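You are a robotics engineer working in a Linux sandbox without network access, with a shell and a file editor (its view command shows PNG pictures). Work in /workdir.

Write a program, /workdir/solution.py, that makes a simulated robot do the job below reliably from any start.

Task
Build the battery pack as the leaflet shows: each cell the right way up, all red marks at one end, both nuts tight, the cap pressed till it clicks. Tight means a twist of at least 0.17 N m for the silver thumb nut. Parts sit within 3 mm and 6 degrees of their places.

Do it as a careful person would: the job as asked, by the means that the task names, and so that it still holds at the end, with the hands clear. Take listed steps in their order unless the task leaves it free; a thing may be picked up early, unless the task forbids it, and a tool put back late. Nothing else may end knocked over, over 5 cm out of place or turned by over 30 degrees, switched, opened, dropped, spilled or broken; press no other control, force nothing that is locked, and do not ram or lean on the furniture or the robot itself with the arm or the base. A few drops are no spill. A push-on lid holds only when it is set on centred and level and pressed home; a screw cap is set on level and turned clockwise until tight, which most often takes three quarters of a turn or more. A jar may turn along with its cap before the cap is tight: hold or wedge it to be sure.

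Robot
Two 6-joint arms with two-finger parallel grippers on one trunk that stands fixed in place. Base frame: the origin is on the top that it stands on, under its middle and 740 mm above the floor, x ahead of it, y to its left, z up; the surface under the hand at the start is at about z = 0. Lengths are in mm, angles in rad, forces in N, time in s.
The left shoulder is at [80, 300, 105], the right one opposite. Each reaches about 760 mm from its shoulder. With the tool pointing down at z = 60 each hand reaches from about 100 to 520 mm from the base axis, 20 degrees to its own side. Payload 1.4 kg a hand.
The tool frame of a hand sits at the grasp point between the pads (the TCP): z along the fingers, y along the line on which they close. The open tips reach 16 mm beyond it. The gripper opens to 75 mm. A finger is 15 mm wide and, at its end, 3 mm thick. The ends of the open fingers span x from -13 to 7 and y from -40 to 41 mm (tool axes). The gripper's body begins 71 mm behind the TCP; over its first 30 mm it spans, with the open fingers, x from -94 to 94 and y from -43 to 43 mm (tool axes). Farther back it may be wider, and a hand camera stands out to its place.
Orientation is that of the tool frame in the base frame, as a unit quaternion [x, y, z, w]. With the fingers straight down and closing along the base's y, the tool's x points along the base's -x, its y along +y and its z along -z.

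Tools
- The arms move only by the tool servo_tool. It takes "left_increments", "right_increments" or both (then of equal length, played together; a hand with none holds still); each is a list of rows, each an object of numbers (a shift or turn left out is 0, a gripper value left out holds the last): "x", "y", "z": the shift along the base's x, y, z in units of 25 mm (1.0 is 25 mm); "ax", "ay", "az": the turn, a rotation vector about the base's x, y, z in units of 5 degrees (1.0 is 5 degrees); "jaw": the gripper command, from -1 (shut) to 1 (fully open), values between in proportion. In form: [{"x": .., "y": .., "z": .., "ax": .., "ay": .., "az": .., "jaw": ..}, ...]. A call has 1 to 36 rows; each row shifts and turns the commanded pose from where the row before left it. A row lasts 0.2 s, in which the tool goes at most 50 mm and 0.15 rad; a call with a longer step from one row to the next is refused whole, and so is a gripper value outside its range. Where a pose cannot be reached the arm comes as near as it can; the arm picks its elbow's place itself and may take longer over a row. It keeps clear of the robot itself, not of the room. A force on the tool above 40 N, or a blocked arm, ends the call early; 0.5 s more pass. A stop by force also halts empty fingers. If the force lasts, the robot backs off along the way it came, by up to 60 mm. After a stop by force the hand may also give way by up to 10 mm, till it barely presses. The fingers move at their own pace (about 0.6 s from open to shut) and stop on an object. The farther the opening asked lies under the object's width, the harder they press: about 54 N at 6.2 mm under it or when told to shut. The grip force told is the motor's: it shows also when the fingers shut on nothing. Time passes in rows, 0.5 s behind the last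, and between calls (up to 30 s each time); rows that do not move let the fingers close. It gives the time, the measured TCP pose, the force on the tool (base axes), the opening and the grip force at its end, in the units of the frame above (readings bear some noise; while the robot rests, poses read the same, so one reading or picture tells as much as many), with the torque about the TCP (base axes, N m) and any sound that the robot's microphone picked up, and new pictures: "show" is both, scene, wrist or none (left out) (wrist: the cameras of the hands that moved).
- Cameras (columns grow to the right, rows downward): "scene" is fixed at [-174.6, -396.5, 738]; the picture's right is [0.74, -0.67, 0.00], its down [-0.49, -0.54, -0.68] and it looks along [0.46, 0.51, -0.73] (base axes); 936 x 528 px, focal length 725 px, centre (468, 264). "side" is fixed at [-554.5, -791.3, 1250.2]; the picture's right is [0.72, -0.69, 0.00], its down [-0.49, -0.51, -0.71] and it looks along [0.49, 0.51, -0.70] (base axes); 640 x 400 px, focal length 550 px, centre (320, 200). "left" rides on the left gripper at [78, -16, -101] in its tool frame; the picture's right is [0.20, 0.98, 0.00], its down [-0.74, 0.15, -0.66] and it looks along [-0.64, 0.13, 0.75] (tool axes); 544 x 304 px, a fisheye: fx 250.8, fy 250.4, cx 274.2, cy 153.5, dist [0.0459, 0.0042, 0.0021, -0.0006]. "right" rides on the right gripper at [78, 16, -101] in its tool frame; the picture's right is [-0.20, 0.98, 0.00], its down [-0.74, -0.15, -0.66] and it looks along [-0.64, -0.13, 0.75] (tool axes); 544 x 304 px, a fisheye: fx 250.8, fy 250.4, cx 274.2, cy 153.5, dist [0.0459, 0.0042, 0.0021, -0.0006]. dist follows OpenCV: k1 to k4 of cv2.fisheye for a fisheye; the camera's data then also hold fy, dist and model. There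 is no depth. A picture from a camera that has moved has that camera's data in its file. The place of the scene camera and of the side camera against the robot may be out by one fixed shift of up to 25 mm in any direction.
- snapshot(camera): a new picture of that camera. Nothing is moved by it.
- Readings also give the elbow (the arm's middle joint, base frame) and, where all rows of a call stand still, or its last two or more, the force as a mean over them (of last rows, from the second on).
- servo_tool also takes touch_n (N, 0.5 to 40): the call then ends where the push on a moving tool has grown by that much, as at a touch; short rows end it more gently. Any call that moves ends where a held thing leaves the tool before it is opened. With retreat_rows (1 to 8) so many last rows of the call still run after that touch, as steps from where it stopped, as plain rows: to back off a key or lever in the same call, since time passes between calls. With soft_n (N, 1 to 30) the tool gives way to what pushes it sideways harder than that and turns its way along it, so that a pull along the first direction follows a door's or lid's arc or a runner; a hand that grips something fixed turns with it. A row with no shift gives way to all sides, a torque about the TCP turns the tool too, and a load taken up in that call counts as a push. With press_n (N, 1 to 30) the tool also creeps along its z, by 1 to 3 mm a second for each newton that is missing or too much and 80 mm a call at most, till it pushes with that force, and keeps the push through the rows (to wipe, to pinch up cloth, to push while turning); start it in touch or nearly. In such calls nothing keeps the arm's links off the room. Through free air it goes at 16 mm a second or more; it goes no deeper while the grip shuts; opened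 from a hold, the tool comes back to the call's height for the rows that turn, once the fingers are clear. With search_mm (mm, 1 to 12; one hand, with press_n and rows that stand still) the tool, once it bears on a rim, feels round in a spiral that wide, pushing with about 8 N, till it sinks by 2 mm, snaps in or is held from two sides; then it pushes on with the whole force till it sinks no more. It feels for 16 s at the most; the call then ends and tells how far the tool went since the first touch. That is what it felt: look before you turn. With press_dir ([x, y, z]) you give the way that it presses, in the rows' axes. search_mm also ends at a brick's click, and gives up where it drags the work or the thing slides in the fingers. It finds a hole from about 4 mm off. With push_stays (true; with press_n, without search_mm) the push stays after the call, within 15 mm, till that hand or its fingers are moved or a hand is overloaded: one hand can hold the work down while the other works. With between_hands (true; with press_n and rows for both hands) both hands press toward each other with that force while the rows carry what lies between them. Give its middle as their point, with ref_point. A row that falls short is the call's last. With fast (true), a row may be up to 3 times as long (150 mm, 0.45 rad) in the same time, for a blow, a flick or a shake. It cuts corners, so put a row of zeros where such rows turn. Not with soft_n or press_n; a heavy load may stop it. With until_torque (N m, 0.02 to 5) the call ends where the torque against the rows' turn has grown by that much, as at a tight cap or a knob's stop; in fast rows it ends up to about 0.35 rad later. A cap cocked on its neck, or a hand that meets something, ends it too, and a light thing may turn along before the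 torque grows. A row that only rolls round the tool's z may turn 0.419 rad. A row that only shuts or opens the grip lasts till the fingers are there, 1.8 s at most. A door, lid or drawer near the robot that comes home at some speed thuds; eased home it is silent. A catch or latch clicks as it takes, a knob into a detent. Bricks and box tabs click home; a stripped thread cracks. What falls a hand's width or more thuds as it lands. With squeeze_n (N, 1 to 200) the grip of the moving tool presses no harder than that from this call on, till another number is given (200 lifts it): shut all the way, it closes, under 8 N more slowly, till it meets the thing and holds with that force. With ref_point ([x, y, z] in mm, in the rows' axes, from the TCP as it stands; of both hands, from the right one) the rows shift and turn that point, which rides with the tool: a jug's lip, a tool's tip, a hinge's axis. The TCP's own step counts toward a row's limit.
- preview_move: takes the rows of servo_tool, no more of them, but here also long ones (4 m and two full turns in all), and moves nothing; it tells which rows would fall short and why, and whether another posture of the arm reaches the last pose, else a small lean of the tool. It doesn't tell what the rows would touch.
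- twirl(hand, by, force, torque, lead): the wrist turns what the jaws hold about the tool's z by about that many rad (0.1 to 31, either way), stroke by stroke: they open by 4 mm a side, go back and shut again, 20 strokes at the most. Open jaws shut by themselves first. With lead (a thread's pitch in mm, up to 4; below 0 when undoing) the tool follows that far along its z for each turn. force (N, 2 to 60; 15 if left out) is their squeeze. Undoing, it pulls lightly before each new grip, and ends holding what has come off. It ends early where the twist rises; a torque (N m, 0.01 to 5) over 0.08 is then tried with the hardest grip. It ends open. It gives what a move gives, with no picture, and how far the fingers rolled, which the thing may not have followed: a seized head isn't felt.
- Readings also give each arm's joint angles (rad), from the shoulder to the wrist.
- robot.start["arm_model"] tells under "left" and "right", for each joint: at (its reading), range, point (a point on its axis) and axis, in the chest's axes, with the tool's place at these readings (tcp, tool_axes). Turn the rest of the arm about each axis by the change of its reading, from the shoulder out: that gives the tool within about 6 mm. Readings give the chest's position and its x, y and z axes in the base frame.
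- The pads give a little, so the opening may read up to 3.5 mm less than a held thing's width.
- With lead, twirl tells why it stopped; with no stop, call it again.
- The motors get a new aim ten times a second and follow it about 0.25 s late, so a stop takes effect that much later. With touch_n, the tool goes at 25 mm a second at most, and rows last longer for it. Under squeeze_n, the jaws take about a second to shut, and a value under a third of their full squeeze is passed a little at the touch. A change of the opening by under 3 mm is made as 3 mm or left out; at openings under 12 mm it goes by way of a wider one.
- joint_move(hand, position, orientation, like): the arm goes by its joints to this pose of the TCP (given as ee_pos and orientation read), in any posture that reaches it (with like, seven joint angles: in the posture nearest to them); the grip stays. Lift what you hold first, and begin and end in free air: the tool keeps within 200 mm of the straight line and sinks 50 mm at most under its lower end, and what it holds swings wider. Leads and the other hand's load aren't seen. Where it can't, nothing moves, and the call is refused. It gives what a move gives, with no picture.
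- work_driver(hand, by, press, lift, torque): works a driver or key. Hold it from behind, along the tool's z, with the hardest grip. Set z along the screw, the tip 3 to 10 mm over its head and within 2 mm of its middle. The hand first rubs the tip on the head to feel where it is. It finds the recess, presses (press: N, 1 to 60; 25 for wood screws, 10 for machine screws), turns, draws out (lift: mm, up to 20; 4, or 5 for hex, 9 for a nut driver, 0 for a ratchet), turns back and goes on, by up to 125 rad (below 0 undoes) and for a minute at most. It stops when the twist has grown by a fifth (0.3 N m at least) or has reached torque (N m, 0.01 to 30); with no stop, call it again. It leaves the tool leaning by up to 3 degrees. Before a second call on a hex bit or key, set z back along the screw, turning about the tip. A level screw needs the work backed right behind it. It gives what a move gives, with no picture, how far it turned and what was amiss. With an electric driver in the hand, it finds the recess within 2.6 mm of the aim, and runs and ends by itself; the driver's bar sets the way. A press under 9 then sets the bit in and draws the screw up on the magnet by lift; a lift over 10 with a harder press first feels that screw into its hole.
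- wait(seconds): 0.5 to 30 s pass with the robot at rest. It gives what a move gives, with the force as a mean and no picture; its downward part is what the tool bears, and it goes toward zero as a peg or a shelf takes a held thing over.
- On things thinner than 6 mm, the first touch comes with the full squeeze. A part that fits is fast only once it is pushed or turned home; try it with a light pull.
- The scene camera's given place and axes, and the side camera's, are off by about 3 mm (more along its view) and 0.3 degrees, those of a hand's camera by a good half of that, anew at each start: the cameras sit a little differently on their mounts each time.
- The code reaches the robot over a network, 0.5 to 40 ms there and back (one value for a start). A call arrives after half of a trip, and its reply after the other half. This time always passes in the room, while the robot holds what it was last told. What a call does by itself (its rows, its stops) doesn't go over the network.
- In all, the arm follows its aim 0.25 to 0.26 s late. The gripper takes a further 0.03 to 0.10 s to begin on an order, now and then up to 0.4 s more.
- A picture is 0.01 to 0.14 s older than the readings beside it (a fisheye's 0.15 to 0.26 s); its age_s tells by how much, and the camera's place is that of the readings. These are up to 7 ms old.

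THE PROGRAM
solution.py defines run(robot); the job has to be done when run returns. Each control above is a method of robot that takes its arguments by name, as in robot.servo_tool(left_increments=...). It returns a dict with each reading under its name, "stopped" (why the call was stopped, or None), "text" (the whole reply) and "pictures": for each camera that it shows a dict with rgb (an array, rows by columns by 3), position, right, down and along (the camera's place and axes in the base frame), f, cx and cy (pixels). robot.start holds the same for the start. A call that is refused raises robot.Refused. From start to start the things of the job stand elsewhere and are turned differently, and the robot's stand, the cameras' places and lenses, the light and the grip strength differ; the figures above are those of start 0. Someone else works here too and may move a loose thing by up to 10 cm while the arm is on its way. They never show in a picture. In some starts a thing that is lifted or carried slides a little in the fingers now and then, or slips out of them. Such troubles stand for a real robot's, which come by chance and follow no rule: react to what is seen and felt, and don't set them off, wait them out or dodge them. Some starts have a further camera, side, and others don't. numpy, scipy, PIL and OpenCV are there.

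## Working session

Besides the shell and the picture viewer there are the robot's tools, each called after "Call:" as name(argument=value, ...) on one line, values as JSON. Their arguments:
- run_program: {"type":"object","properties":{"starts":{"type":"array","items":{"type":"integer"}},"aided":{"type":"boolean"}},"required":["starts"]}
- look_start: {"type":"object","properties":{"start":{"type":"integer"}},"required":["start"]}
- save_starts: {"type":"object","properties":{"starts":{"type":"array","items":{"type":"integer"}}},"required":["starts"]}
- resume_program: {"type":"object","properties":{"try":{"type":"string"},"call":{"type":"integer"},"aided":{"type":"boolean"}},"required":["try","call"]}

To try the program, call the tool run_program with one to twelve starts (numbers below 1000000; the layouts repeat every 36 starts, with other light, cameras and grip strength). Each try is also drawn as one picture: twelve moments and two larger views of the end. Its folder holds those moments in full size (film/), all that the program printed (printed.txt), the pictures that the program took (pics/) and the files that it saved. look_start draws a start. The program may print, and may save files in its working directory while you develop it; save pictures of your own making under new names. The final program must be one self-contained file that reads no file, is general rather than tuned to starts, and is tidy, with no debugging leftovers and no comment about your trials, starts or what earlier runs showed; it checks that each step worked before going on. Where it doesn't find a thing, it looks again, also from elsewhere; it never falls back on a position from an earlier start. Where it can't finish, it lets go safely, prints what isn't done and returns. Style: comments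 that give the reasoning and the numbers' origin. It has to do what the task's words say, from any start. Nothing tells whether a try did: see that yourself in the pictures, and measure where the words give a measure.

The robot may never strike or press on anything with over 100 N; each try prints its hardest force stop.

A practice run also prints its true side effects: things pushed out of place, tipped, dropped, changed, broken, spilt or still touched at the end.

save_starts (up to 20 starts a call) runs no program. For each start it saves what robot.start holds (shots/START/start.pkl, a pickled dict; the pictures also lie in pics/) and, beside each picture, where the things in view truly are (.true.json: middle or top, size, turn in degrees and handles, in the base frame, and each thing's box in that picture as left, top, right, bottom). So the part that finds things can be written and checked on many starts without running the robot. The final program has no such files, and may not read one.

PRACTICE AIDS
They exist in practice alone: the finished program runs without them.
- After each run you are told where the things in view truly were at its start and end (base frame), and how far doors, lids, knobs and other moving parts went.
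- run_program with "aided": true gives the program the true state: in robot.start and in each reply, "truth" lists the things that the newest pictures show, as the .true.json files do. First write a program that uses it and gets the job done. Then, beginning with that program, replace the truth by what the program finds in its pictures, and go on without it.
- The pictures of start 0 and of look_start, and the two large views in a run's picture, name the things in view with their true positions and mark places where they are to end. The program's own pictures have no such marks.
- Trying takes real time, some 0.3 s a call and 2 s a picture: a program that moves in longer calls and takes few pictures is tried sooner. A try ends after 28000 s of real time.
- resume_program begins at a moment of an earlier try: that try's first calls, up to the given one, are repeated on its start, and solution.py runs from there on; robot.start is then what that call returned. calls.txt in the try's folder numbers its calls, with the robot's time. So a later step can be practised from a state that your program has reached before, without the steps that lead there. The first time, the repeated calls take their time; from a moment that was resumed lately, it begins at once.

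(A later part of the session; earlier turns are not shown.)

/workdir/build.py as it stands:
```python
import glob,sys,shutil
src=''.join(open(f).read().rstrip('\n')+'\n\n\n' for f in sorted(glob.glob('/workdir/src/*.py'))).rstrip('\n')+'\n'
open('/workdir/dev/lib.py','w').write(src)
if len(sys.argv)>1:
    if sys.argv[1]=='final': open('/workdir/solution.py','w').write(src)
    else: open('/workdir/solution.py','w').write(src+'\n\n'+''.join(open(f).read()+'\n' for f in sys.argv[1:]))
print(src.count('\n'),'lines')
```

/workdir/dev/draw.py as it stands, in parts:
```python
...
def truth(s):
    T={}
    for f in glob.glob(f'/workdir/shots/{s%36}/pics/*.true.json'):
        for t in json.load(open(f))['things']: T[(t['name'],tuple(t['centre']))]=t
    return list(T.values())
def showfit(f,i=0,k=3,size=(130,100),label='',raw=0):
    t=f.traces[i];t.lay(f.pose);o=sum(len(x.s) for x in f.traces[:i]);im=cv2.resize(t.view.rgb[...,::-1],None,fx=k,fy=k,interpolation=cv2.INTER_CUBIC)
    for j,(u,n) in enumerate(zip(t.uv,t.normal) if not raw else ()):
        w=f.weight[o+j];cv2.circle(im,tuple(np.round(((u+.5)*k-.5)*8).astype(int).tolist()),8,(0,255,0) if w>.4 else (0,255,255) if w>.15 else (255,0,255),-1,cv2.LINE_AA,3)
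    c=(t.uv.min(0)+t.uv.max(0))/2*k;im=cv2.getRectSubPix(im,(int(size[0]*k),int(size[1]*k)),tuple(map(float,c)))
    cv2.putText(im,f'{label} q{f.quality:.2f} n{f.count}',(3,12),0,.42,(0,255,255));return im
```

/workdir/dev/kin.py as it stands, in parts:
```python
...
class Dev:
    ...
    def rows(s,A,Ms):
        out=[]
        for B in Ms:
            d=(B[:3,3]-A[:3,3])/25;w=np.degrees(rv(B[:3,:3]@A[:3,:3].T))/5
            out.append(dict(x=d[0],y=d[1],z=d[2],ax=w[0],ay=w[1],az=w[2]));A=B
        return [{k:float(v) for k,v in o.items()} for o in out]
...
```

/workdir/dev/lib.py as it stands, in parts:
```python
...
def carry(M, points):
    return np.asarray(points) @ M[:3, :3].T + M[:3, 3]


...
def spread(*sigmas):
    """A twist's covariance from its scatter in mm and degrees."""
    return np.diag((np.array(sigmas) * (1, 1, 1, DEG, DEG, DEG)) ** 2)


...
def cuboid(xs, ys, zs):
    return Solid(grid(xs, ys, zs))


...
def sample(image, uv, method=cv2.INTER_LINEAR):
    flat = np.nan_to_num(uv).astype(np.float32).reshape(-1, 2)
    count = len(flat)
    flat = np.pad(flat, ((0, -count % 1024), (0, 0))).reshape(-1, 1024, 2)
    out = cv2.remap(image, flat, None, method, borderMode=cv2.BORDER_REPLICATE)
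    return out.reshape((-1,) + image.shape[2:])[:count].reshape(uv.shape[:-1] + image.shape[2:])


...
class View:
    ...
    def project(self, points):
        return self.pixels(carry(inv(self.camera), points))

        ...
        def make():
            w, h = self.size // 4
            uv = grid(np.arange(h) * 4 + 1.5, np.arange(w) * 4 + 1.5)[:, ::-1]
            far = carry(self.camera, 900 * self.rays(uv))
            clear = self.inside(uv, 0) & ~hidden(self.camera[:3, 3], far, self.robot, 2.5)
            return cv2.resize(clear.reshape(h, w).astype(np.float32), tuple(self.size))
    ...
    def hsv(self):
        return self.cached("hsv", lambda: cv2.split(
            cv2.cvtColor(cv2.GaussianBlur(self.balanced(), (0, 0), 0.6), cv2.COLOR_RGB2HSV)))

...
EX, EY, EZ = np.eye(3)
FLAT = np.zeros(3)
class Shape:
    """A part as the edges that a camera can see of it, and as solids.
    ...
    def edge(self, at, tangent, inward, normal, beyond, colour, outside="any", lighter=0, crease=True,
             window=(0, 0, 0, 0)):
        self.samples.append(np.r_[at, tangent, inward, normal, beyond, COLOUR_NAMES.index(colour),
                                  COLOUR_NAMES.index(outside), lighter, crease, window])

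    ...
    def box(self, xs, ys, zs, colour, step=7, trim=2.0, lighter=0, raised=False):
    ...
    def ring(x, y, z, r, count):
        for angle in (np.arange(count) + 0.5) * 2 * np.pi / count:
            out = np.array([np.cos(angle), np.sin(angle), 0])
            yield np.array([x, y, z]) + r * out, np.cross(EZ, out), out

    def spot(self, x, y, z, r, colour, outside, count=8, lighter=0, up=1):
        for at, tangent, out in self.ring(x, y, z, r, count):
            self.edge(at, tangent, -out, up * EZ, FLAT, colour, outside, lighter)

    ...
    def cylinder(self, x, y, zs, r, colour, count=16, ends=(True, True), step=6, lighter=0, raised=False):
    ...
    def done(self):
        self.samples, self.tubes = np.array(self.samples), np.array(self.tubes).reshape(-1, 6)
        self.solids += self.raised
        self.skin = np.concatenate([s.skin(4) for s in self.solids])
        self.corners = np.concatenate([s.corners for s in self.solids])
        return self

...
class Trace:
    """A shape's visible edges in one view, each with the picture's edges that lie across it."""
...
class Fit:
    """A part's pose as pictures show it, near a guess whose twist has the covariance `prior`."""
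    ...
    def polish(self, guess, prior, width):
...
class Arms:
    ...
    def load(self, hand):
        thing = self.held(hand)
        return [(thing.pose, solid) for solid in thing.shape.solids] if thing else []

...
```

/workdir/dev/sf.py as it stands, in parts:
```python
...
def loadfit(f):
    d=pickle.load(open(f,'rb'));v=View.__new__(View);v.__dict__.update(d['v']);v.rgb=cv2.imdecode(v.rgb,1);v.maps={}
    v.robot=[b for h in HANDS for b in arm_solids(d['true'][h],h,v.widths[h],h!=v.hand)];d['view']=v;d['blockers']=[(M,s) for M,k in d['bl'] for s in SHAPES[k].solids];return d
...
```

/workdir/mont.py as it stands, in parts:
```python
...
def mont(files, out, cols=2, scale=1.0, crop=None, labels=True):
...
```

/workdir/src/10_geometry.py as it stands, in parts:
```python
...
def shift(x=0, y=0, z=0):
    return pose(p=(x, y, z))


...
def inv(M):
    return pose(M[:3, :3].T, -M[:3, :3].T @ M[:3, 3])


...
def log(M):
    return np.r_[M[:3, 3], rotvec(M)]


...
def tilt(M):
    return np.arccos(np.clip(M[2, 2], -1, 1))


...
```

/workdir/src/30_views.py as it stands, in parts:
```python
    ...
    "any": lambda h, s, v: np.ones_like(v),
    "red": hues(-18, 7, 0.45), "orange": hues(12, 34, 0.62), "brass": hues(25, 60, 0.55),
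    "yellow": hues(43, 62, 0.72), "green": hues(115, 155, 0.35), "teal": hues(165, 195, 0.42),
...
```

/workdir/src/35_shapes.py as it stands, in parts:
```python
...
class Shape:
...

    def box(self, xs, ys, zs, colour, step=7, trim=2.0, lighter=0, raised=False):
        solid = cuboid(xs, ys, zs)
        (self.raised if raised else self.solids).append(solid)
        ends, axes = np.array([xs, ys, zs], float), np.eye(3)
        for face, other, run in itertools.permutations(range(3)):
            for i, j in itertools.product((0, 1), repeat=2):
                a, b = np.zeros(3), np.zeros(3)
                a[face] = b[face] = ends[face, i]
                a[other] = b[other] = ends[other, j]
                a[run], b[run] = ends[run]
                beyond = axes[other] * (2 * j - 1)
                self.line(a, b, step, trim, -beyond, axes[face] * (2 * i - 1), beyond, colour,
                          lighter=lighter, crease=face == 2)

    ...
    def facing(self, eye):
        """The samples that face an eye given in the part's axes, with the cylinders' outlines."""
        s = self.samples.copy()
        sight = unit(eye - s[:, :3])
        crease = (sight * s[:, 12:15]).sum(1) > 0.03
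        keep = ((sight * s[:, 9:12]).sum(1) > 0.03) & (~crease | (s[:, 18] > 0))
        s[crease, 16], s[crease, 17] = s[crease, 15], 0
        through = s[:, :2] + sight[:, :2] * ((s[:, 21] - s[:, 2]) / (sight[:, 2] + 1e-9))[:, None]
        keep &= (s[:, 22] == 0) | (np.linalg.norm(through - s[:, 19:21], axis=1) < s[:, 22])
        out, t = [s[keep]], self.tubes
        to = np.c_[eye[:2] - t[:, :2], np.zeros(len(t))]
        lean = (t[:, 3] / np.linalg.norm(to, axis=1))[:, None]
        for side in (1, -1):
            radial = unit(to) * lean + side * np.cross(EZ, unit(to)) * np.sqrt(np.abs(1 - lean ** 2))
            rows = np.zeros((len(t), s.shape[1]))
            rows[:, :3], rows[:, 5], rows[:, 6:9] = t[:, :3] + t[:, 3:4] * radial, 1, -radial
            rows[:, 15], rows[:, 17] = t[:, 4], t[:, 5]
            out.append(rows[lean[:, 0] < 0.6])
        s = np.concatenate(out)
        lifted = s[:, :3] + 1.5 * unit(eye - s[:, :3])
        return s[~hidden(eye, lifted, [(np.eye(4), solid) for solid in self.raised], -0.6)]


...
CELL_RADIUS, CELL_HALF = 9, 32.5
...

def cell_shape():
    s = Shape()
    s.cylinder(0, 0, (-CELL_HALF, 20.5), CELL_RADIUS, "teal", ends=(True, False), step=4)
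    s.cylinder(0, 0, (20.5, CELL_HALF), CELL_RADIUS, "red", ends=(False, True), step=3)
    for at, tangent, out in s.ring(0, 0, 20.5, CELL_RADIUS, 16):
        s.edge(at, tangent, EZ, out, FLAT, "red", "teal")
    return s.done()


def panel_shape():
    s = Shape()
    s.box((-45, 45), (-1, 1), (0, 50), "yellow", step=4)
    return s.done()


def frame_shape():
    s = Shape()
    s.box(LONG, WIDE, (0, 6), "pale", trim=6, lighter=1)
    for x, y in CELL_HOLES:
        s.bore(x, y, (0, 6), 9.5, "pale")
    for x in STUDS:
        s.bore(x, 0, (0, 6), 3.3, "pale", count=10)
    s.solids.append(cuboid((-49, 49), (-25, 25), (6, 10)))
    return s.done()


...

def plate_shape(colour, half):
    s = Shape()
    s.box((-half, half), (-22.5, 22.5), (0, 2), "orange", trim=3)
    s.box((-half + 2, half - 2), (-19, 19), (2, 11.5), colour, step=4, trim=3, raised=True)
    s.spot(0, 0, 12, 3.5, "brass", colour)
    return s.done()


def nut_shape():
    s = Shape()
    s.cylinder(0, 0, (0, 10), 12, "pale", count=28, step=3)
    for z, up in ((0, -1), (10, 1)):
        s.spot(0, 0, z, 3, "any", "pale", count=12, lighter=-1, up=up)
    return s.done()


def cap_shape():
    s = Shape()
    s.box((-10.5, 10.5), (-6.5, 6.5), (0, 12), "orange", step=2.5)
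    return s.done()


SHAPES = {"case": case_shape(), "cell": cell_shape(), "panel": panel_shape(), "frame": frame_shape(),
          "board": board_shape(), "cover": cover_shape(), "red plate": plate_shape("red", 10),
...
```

View /workdir/v/a.png

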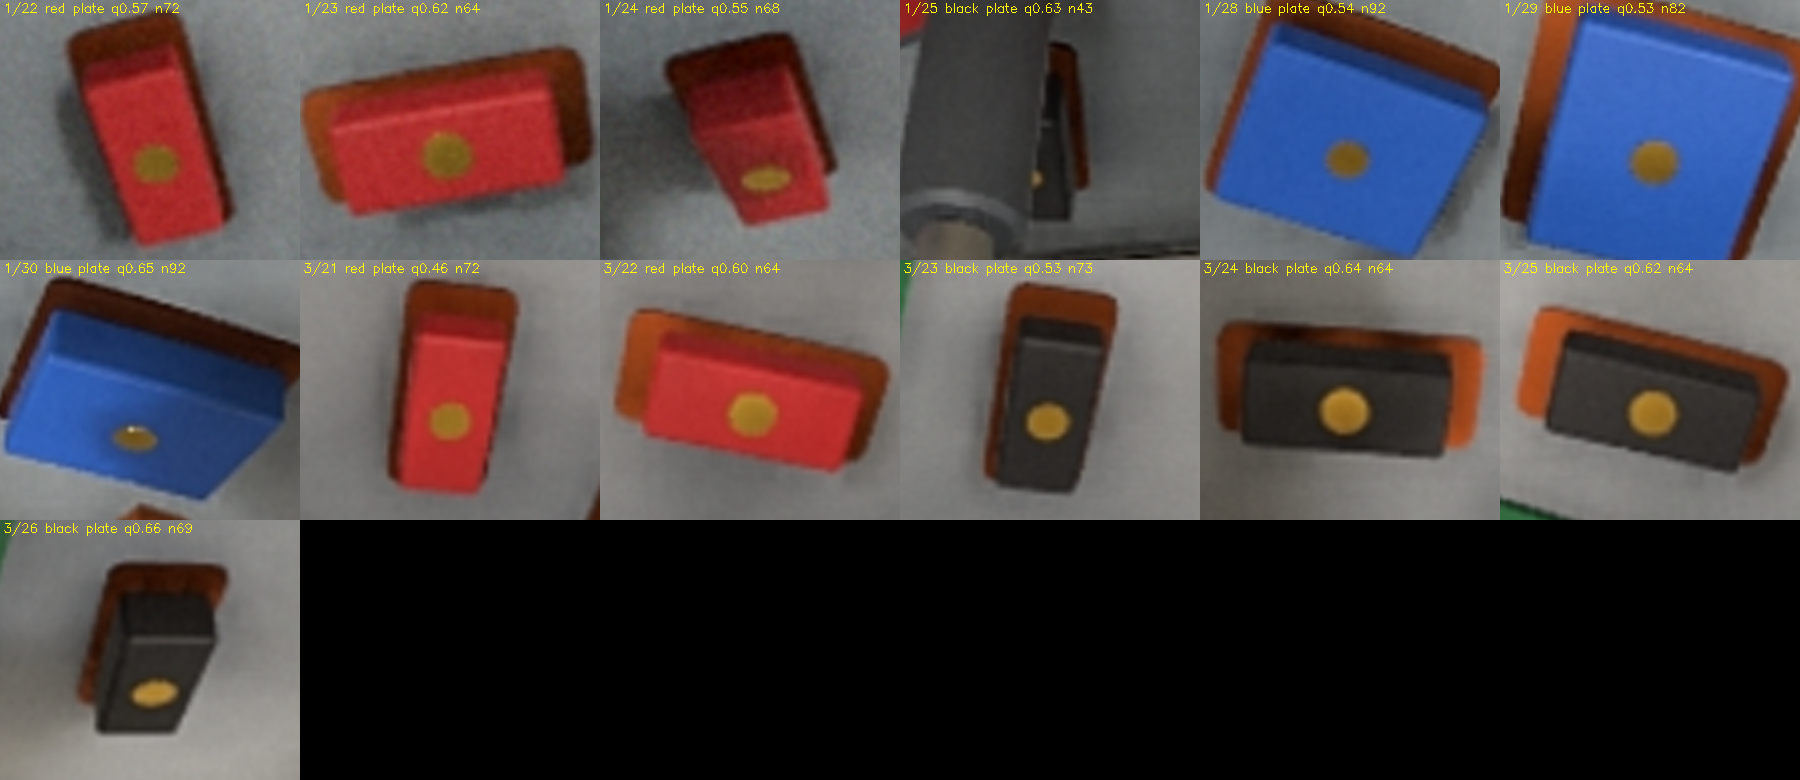

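```bash
cd /workdir; cat > dev/dims.py <<'E'
"""optimise shape dims over saved fits"""
import sys;sys.path[:0]=['/workdir/dev','/workdir']
from sf import *
import lib
def data(runs,kinds,pred=lambda d:True):
    out=[]
    for run in runs.split(','):
        for f in sorted(glob.glob(f'/workdir/runs/{run}/fits/*.pkl')):
            if pickle.load(open(f,'rb'))['kind'] in kinds:
                d=loadfit(f)
                if pred(d): out.append(d)
    return out
def lite(s):
    s.samples,s.tubes=np.array(s.samples),np.array(s.tubes).reshape(-1,6);s.solids+=s.raised;return s
Shape.done=lite
def score(D,make,p,full=False,keep=False):
    sc=[];sh={}
    for d in D:
        if d['kind'] not in sh: sh[d['kind']]=make(d['kind'],p)
        s=sh[d['kind']];prior=d['prior']*4+spread(.5,.5,1.5,.5,.5,.5)
        if full: f=Fit([d['view']],s,d['guess'],prior,d['blockers'])
        else:
            f=Fit.__new__(Fit);f.pose=d['pose'];f.traces=[Trace(d['view'],s,f.pose,d['blockers'])]
            for w in(1.5,.9,.9): f.polish(d['guess'],prior,w)
        if keep or full: d['pose']=f.pose;d['fit']=f
        sc.append(f.weight.mean())
    return np.mean(sc)
def opt(D,make,p,free,rounds=3):
    best=score(D,make,p,True);best=score(D,make,p,keep=True);print('start',round(best,3))
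    for r,step in enumerate((1,.5,.25)[3-rounds:]):
        for k in free:
            for sg in(1,-1):
                moved=False
                while True:
                    q=dict(p);q[k]+=sg*step;s=score(D,make,q)
                    if s>best+.001: p=q;best=score(D,make,p,keep=True);moved=True
                    else: break
                if moved: break
        score(D,make,p,True);best=score(D,make,p,keep=True);print(round(best,3),p,flush=True)
    print([round(d['fit'].quality,2) for d in D]);return p
def show(D,k=4,size=(75,65),c=6):
    mont([showfit(d['fit'],k=k,size=size,label=d['kind']) for d in D],'/workdir/v/a.png',c,1)
E
cat > dev/d1.py <<'E'
from dims import *
D=data('009_start1,009_start3',['red plate','black plate','blue plate'])
for d in D[:12]:
    v=d['view'];h=10 if d['kind']!='blue plate' else 22
    P=carry(d['pose'],[(0,21,2),(0,-21,2),(h-1,0,2),(-h+1,0,2),(0,0,12),(0,10,12)]);uv=v.project(P)
    H,S,V=[sample(x,uv) for x in v.hsv()];print(d['kind'][:4],' '.join(f'{a:.0f}/{b:.2f}/{c:.2f}' for a,b,c in zip(H,S,V)))
E
cd dev; python3 d1.py; python3 -c "
from draw import *
for t in truth(3)+truth(0): print(t['name'],t['centre'],t.get('size'),{k:v for k,v in t.items() if k not in('name','centre','size','box')})
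" | sort | awk '!s[$1$2]++'
```

```text
red  19/0.88/0.60 348/0.77/1.31 10/0.74/0.57 225/0.73/1.21 40/0.77/0.94 360/0.75/1.34
red  16/0.81/1.04 19/0.81/0.50 15/0.83/0.79 7/0.75/1.21 38/0.79/0.95 1/0.76/1.36
red  10/0.94/0.42 24/0.72/1.01 9/0.80/0.54 360/0.74/0.89 38/0.72/1.07 3/0.72/0.94
blac 301/0.02/0.39 34/0.40/0.65 14/0.77/0.23 291/0.03/0.46 98/0.04/0.37 63/0.03/0.40
blue 18/0.83/0.49 220/0.72/1.16 220/0.73/1.24 122/0.44/0.65 39/0.74/0.81 220/0.75/1.22
blue 242/0.48/0.79 18/0.64/0.74 220/0.76/1.22 64/0.58/0.93 38/0.72/0.94 220/0.73/1.32
blue 15/0.77/0.28 223/0.58/0.91 221/0.64/0.74 337/0.44/0.43 39/0.72/0.79 221/0.69/0.92
red  18/0.85/0.62 0/0.74/1.01 2/0.71/0.92 12/0.74/0.45 41/0.76/0.90 1/0.74/1.12
red  19/0.79/0.84 18/0.83/0.51 17/0.80/0.72 10/0.76/1.03 40/0.77/0.95 0/0.73/1.09
blac 20/0.83/0.58 17/0.09/0.27 16/0.27/0.30 17/0.61/0.37 40/0.77/0.88 25/0.09/0.28
blac 19/0.76/0.94 20/0.85/0.47 37/0.62/0.57 20/0.77/0.51 39/0.79/0.91 29/0.11/0.28
blac 20/0.77/1.03 20/0.79/0.43 19/0.76/0.64 35/0.35/0.36 40/0.77/0.93 18/0.08/0.35
black contact plate [385.0, 151.0, 6.0] [20.0, 45.0, 12.0] {'yaw': 66.0, 'tilt': 0, 'foot_top_z': [0.0, 12.0]}
blue bridge plate [295.0, -108.0, 6.0] [44.0, 45.0, 12.0] {'yaw': 5.0, 'tilt': 0, 'foot_top_z': [0.0, 12.0]}
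cell case [103.0, -116.0, 51.0] [140.0, 58.0, 102.0] {'yaw': -60.0, 'tilt': 0, 'foot_top_z': [0.0, 103.0]}
green balance board [156.0, 8.0, 10.0] [140.0, 58.0, 5.0] {'yaw': 11.0, 'tilt': 6, 'foot_top_z': [0.0, 19.0]}
red contact plate [280.0, -168.0, 6.0] [20.0, 45.0, 12.0] {'yaw': -79.0, 'tilt': 0, 'foot_top_z': [0.0, 12.0]}
teal cell [200.0, 256.0, 15.0] [18.0, 18.0, 65.0] {'yaw': -86.0, 'tilt': 90, 'foot_top_z': [5.0, 25.0]}
white cell frame [177.0, -175.0, 5.0] [140.0, 58.0, 10.0] {'yaw': -97.0, 'tilt': 0, 'foot_top_z': [0.0, 11.0]}
yellow side panel [401.0, 248.0, 31.0] [90.0, 2.0, 50.0] {'yaw': -83.0, 'tilt': 2, 'foot_top_z': [6.0, 56.0]}
```

```bash
cd /workdir; sed -i 's/"red": hues(-18, 7, 0.45), "orange": hues(12, 34, 0.62), "brass": hues(25, 60, 0.55),/"red": hues(-18, 7, 0.45), "orange": hues(12, 34, 0.62), "copper": hues(10, 28, 0.55), "brass": hues(25, 60, 0.55),/' src/30_views.py; python3 build.py
cat > dev/d1.py <<'E'
from dims import *
D=data('009_start1,009_start3',['red plate','black plate','blue plate'],lambda d:d['q']>.4)
def make(kind,p):
    half=22 if kind=='blue plate' else 10;colour={'r':'red','l':'dark'}[kind[0] if kind[0]=='r' else 'l'] if kind!='blue plate' else 'blue'
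    s=Shape();s.box((-half,half),(-22.5,22.5),(0,p['t']),'copper',trim=3,step=4)
    s.box((-half+p['ix'],half-p['ix']),(-p['y'],p['y']),(p['t'],p['top']),colour,step=4,trim=2,raised=True)
    s.spot(0,0,p['dz'],p['r'],'brass',colour);return s.done()
p=opt(D,make,dict(t=2,ix=2.5,y=17.5,top=11.5,dz=12,r=3.7),['y','ix','t','top','r','dz'])
show(D)
E
cd dev; time python3 d1.py
```

```text
1420 lines
start 0.509
0.541 {'t': 2, 'ix': 2.5, 'y': 16.5, 'top': 11.5, 'dz': 12, 'r': 3.7}
0.537 {'t': 2, 'ix': 2.5, 'y': 16.5, 'top': 11.5, 'dz': 12, 'r': 3.7}
0.54 {'t': 2.25, 'ix': 2.5, 'y': 16.5, 'top': 11.5, 'dz': 12, 'r': 3.7}
[0.62, 0.8, 0.55, 0.65, 0.61, 0.86, 0.74, 0.64, 0.75, 0.62, 0.8, 0.83, 0.67]
real	0m6.535s
user	0m6.545s
sys	0m0.115s
```

View /workdir/v/a.png

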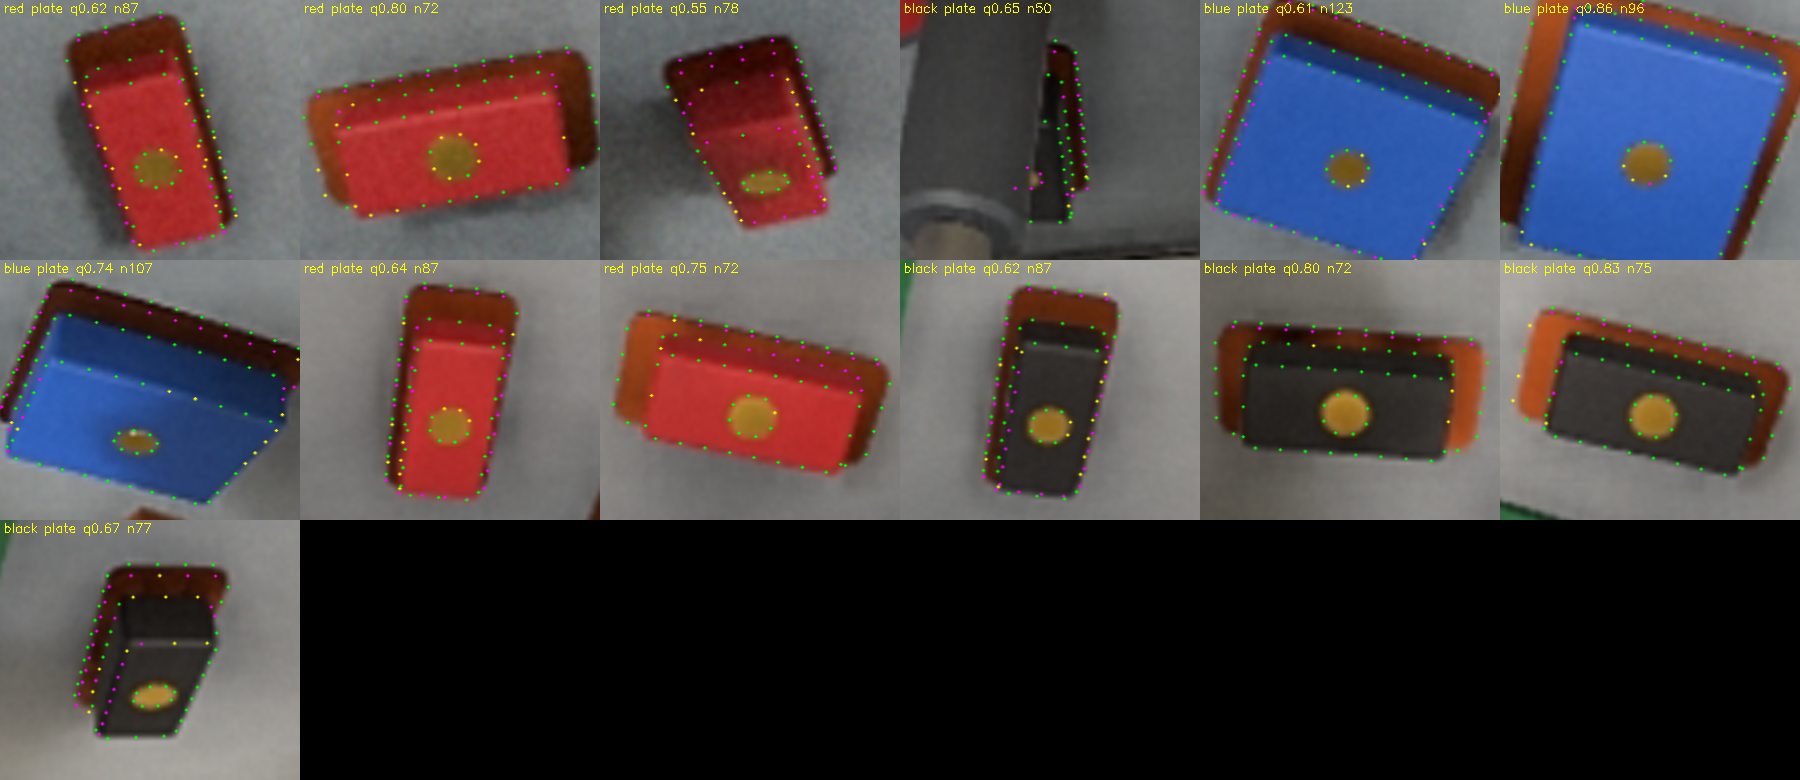

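```bash
cd /workdir; python3 - <<'E'
import re
p='src/35_shapes.py';s=open(p).read()
s=s.replace('def box(self, xs, ys, zs, colour, step=7, trim=2.0, lighter=0, raised=False):','def box(self, xs, ys, zs, colour, step=7, trim=2.0, lighter=0, raised=False, crease=True):')
s=s.replace('lighter=lighter, crease=face == 2)','lighter=lighter, crease=crease and face == 2)')
open(p,'w').write(s)
E
python3 build.py
cat > dev/d1.py <<'E'
from dims import *
def make(kind,p):
    half=22 if kind=='blue plate' else 10;colour={'red plate':'red','black plate':'dark','blue plate':'blue'}[kind]
    s=Shape();s.box((-half,half),(-22.5,22.5),(0,p['t']),'copper',trim=3,step=4,crease=False)
    s.box((-half+p['ix'],half-p['ix']),(-p['y'],p['y']),(p['t'],p['top']),colour,step=4,trim=2,raised=True)
    s.spot(0,0,p['dz'],p['r'],'brass',colour);return s.done()
for ks in (['red plate','black plate'],['blue plate']):
  for t in (1.5,3):
    D=data('009_start1,009_start3',ks,lambda d:d['q']>.4)
    p=opt(D,make,dict(t=t,ix=3,y=16.5,top=11.5,dz=12,r=3.7),['y','ix','t','top','r','dz'],2)
E
cd dev; python3 d1.py; python3 sf.py 009_start1,009_start3 kind=nut,cap,cell,panel k=3 w=75 h=90 c=8 raw=1
```

```text
1420 lines
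start 0.534
0.617 {'t': 2.0, 'ix': 2.5, 'y': 17.0, 'top': 12.0, 'dz': 12, 'r': 3.7}
0.627 {'t': 2.0, 'ix': 2.5, 'y': 16.75, 'top': 12.0, 'dz': 12, 'r': 3.7}
[0.72, 0.82, 0.67, 0.75, 0.74, 0.85, 0.72, 0.93, 0.95, 0.8]
start 0.471
0.614 {'t': 3.5, 'ix': 2.0, 'y': 17.0, 'top': 11.5, 'dz': 12, 'r': 3.7}
0.616 {'t': 3.5, 'ix': 2.0, 'y': 17.0, 'top': 11.5, 'dz': 12, 'r': 3.7}
[0.71, 0.85, 0.74, 0.73, 0.68, 0.87, 0.72, 0.93, 0.88, 0.8]
start 0.616
0.672 {'t': 2.5, 'ix': 2.5, 'y': 16.5, 'top': 11.5, 'dz': 12, 'r': 3.7}
0.696 {'t': 2.75, 'ix': 2.5, 'y': 16.75, 'top': 11.5, 'dz': 12, 'r': 3.7}
[0.72, 0.93, 0.88]
start 0.591
0.659 {'t': 2.0, 'ix': 2.5, 'y': 16.5, 'top': 11.5, 'dz': 12, 'r': 3.7}
0.683 {'t': 1.75, 'ix': 2.5, 'y': 16.25, 'top': 11.75, 'dz': 12, 'r': 3.95}
[0.77, 0.95, 0.84]
```

View /workdir/v/a.png

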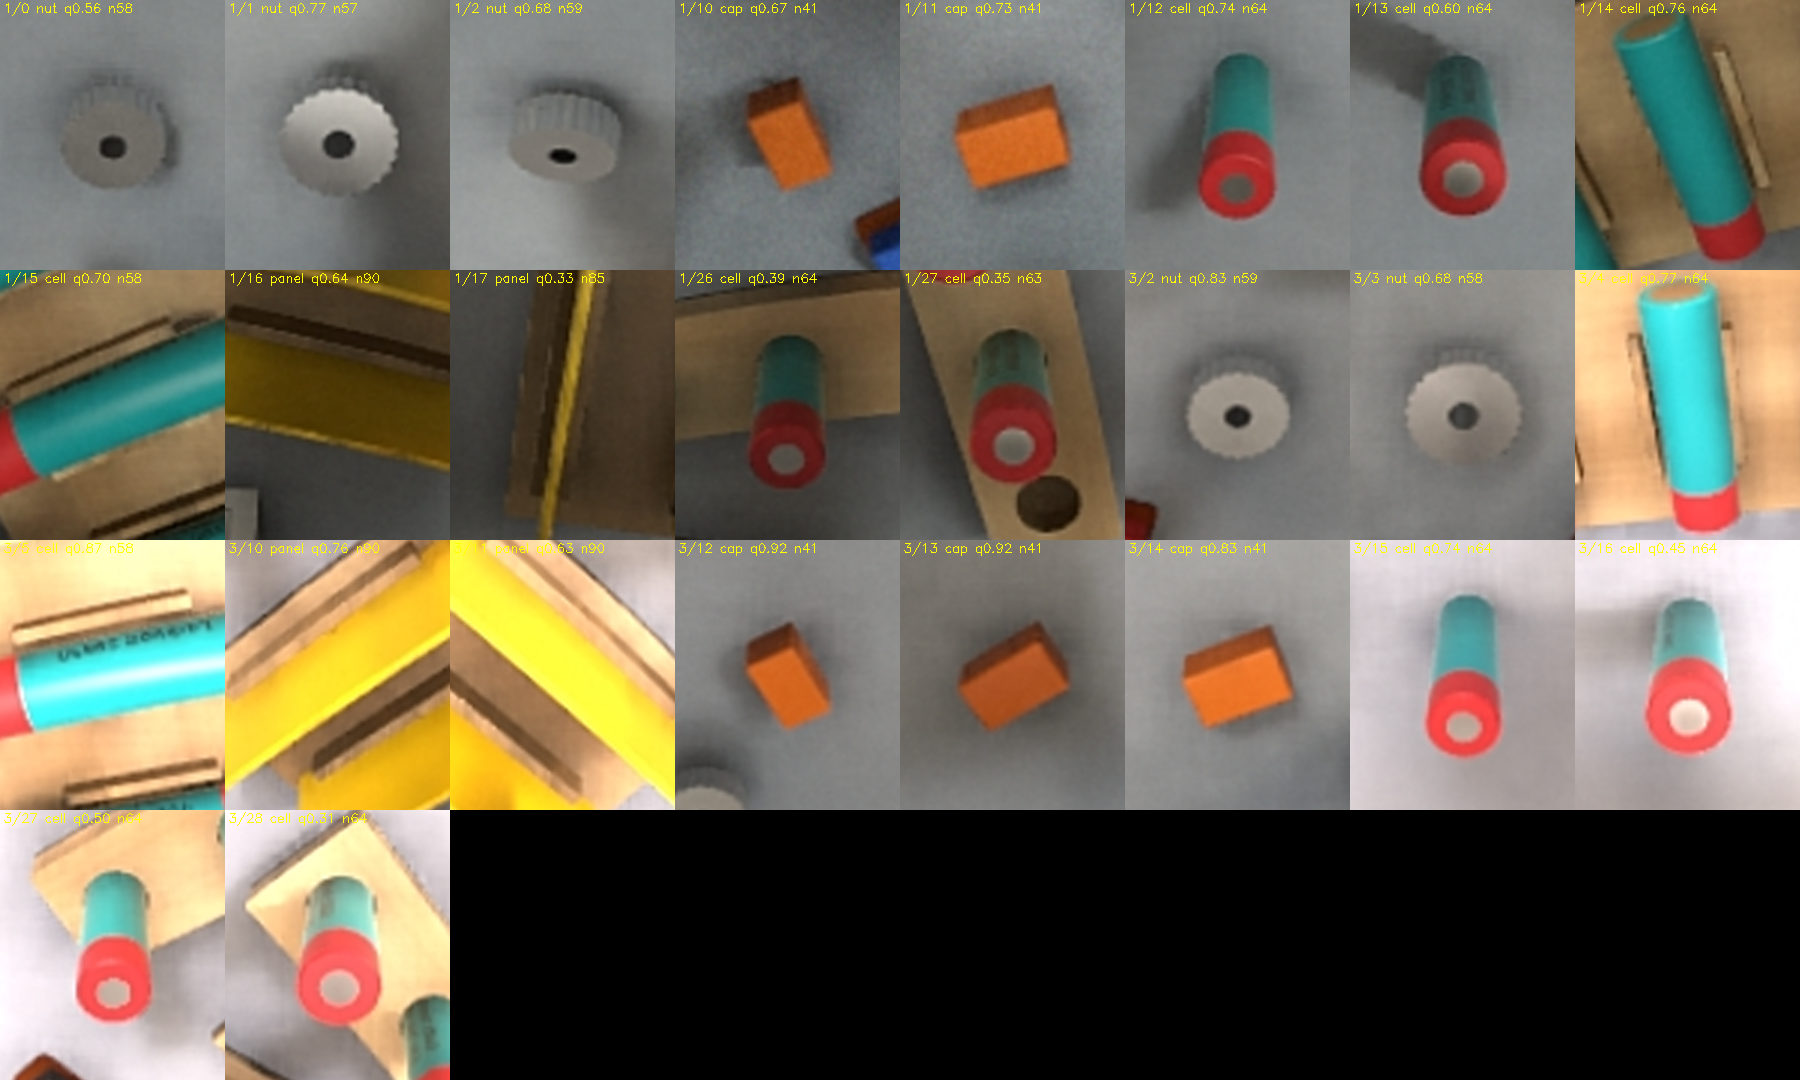

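```bash
cd /workdir; cat > dev/d1.py <<'E'
from dims import *
RACK=cuboid((-50,50),(-50,50),(0,18))
def foot(D):
    for d in D:
        if tilt(d['pose'])<.5: d['blockers'].append((shift(*d['pose'][:2,3]),RACK))
    return D
def cell(kind,p):
    s = Shape();b=p['b']
    s.cylinder(0, 0, (-32.5, b), p['r'], "teal", ends=(True, False), step=4)
    s.cylinder(0, 0, (b, p['top']), p['rr'], "red", ends=(False, True), step=3)
    for at, tangent, out in s.ring(0, 0, b, p['rr'], 16): s.edge(at, tangent, EZ, out, FLAT, "red", "teal")
    s.spot(0,0,p['dz'],p['dot'],'any','red',10);s.spot(0,0,-32.5,p['disc'],'any','teal',12,up=-1)
    return s.done()
D=foot(data('009_start1,009_start3',['cell']));opt(D,cell,dict(b=20.5,r=9,rr=9,top=32,dz=32.5,dot=4,disc=7),['b','r','rr','top','dot','dz','disc']);A=D
def nut(kind,p):
    s = Shape()
    s.cylinder(0, 0, (0, p['h']), 12, "pale", count=28, step=3)
    s.spot(0, 0, p['h'], p['r'], "any", "pale", count=12, lighter=-1);return s.done()
D=data('009_start1,009_start3',['nut']);opt(D,nut,dict(h=10,r=3),['h','r']);A+=D
def cap(kind,p):
    s = Shape();s.box((-10.5, 10.5), (-p['y'], p['y']), (0, p['h']), "orange", step=2.5);return s.done()
D=data('009_start1,009_start3',['cap']);opt(D,cap,dict(y=6.5,h=12),['y','h']);A+=D
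def pan(kind,p):
    s = Shape();s.box((-45, 45), (-p['y'], p['y']), (0, 50), "yellow", step=4,crease=False);return s.done()
D=foot(data('009_start1,009_start3',['panel']));opt(D,pan,dict(y=1),['y'],2);A+=D
show(A,3,(75,90),8)
E
cd dev; python3 d1.py
```

```text
start 0.504
0.545 {'b': 19.5, 'r': 9, 'rr': 9, 'top': 32, 'dz': 32.5, 'dot': 4, 'disc': 9}
0.544 {'b': 19.5, 'r': 9, 'rr': 9, 'top': 32, 'dz': 32.5, 'dot': 4, 'disc': 9}
0.549 {'b': 19.5, 'r': 9, 'rr': 9.25, 'top': 32, 'dz': 32.5, 'dot': 4, 'disc': 9}
[0.73, 0.69, 0.71, 0.72, 0.56, 0.52, 0.68, 0.91, 0.75, 0.59, 0.63, 0.51]
start 0.525
0.554 {'h': 9, 'r': 3}
0.567 {'h': 8.5, 'r': 3.5}
0.622 {'h': 8.75, 'r': 3.25}
[0.57, 0.76, 0.76, 0.82, 0.67]
start 0.706
0.716 {'y': 6.5, 'h': 12}
0.702 {'y': 6.5, 'h': 12}
0.791 {'y': 6.25, 'h': 13.25}
[0.79, 0.94, 0.93, 0.91, 0.85]
start 0.769
0.774 {'y': 1.5}
0.774 {'y': 1.5}
[0.93, 0.59, 1.0, 0.86]
```

View /workdir/v/a.png

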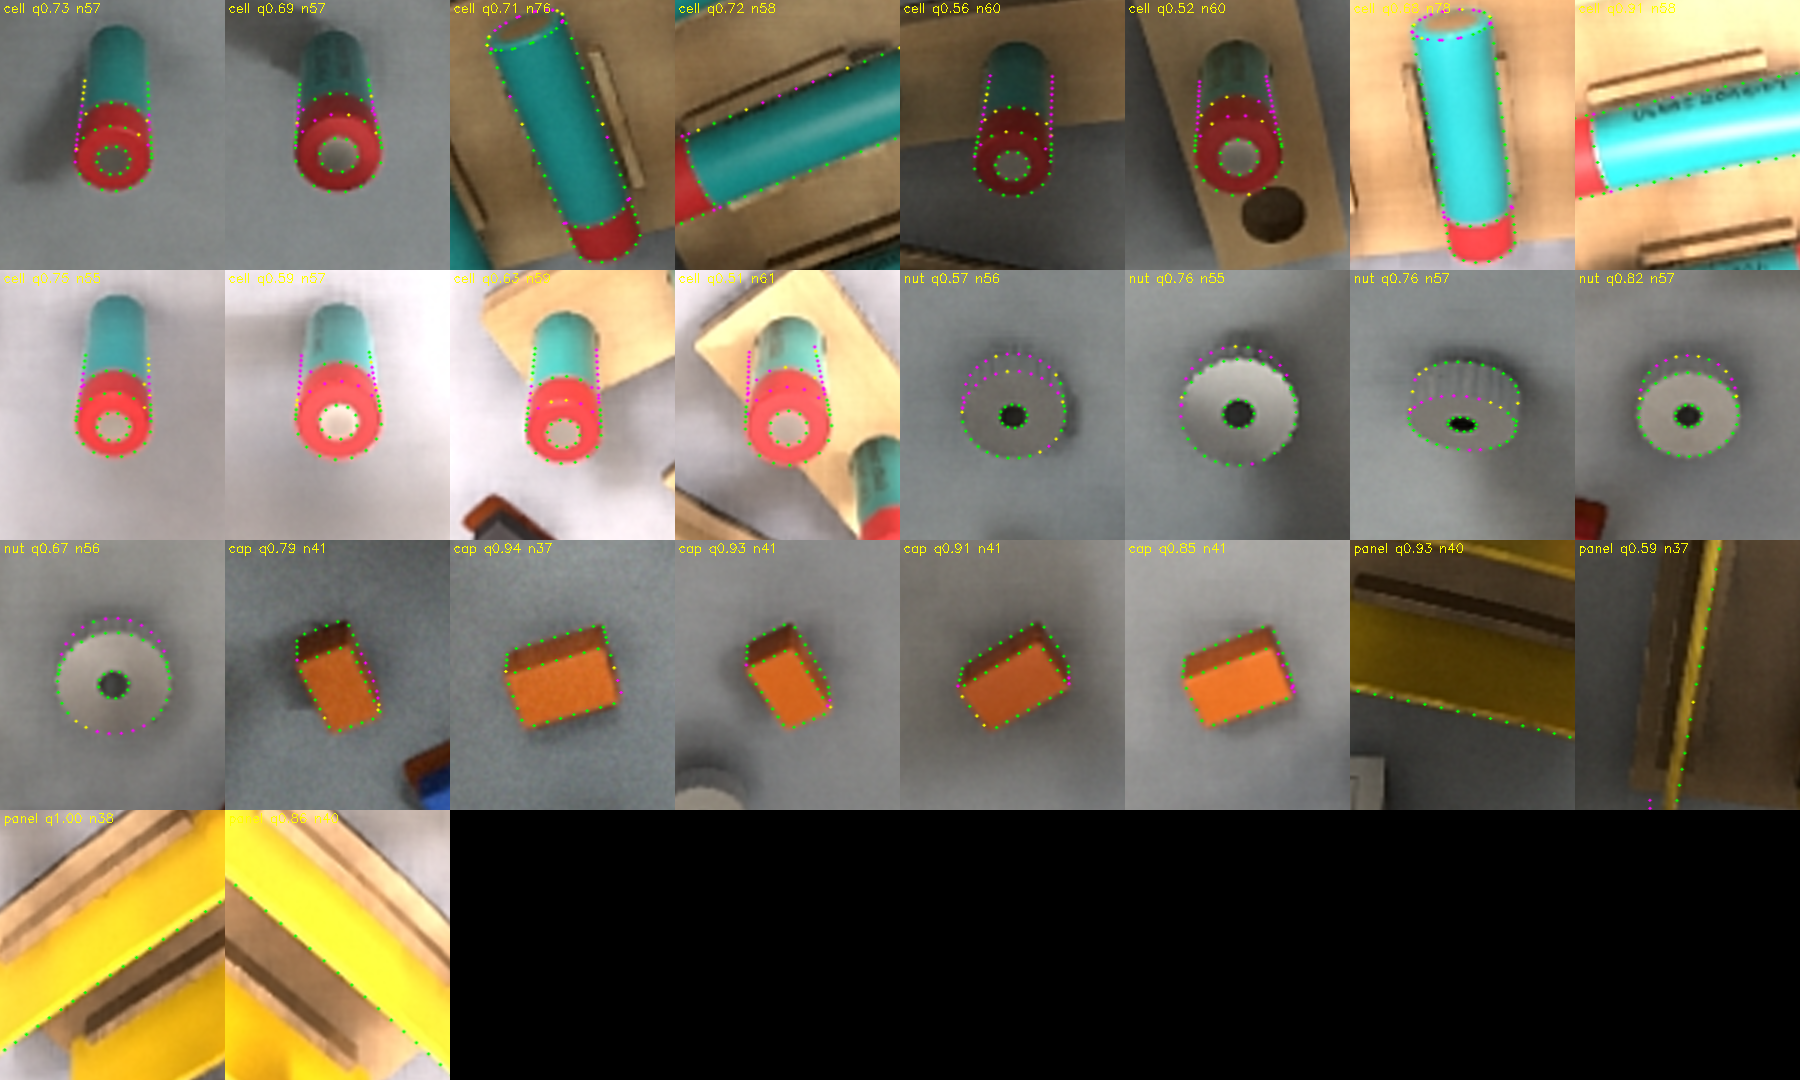

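```bash
cd /workdir; cat > dev/d2.py <<'E'
exec(open('d1.py').read().split("D=foot(")[0])
D=foot(data('009_start1,009_start3',['cell']))
for r in (8,8.3,8.6,9):
  for rr in (9,9.3):
    print(r,rr,round(score(D,cell,dict(b=19.5,r=r,rr=rr,top=32,dz=32.5,dot=4,disc=8),True),3),np.mean([log(inv(d['guess'])@d['pose'])[2] for d in D]).round(1))
score(D,cell,dict(b=19.5,r=9,rr=9,top=32,dz=32.5,dot=4,disc=8),True)
show([D[i] for i in(0,4,9,10)],8,(45,70),4)
E
cd dev; python3 d2.py
```

```text
8 9 0.496 1.0
8 9.3 0.493 -1.0
8.3 9 0.502 0.5
8.3 9.3 0.491 -1.5
8.6 9 0.52 0.7
8.6 9.3 0.517 -1.4
9 9 0.538 1.0
9 9.3 0.541 -1.0
```

View /workdir/v/a.png

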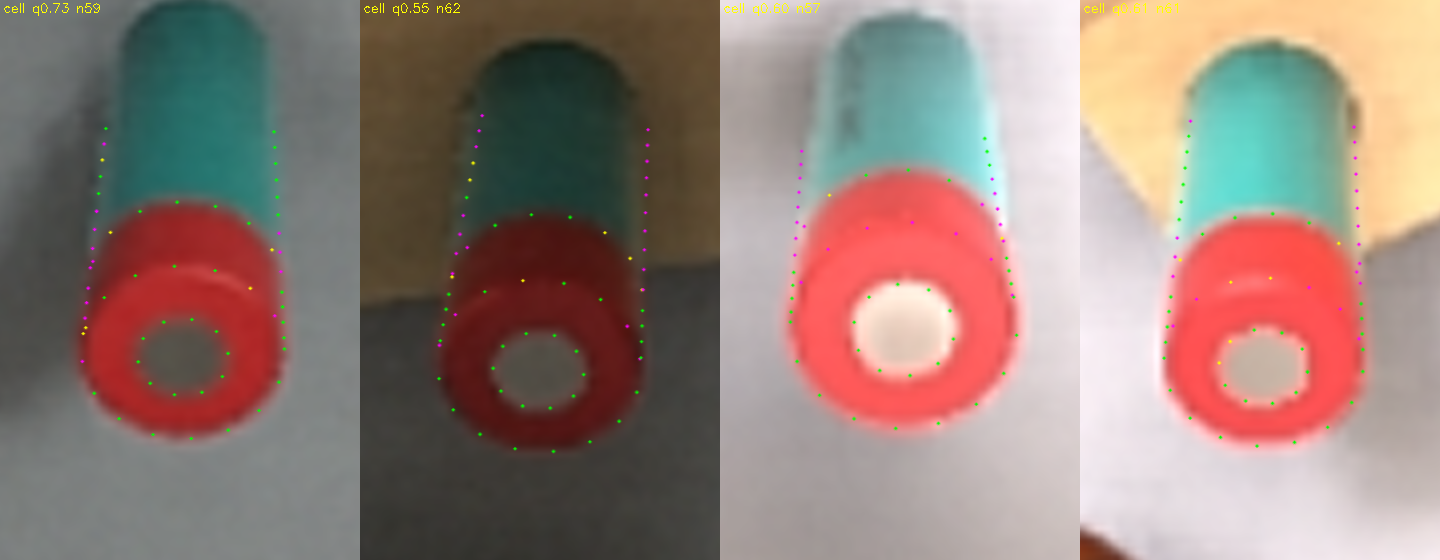

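```bash
cd /workdir; python3 - <<'E'
p='src/35_shapes.py';s=open(p).read()
s=s.replace("out.append(rows[lean[:, 0] < 0.6])","""# Seen nearly end on, a glossy side mirrors what is behind it and shows no outline.
            out.append(rows[np.linalg.norm(to, axis=1) > 0.45 * np.abs(eye[2] - t[:, 2]) + t[:, 3]])""")
a=s.index('def cell_shape');b=s.index('def frame_shape')
s=s[:a]+'''def cell_shape():
    s = Shape()
    s.cylinder(0, 0, (-CELL_HALF, 19.5), CELL_RADIUS, "teal", ends=(True, False), step=4)
    s.cylinder(0, 0, (19.5, 32), CELL_RADIUS, "red", ends=(False, True), step=3)
    for at, tangent, out in s.ring(0, 0, 19.5, CELL_RADIUS, 16):
        s.edge(at, tangent, EZ, out, FLAT, "red", "teal")
    s.spot(0, 0, CELL_HALF, 4, "any", "red", count=10)
    return s.done()


def panel_shape():
    s = Shape()
    s.box((-45, 45), (-1, 1), (0, 50), "yellow", step=4, crease=False)
    return s.done()


'''+s[b:]
a=s.index('def plate_shape');b=s.index('SHAPES = {')
s=s[:a]+'''def plate_shape(colour, half):
    s = Shape()
    s.box((-half, half), (-22.5, 22.5), (0, 2.2), "copper", step=4, trim=3, crease=False)
    s.box((2.5 - half, half - 2.5), (-16.7, 16.7), (2.2, 11.8), colour, step=4, raised=True)
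    s.spot(0, 0, 12, 3.7, "brass", colour)
    return s.done()


def nut_shape():
    s = Shape()
    s.cylinder(0, 0, (0, 9), 12, "pale", count=28, step=3)
    for z, up in ((0, -1), (9, 1)):
        s.spot(0, 0, z, 3.2, "any", "pale", count=12, lighter=-1, up=up)
    return s.done()


def cap_shape():
    s = Shape()
    s.box((-10.5, 10.5), (-6.3, 6.3), (0, 13), "orange", step=2.5)
    return s.done()


'''+s[b:]
open(p,'w').write(s)
E
python3 build.py; python3 dev/sf.py 009_start1,009_start3 kind=frame,board,cover,case k=2.2 w=200 h=165 c=4 raw=1 n=12
```

```text
1422 lines
```

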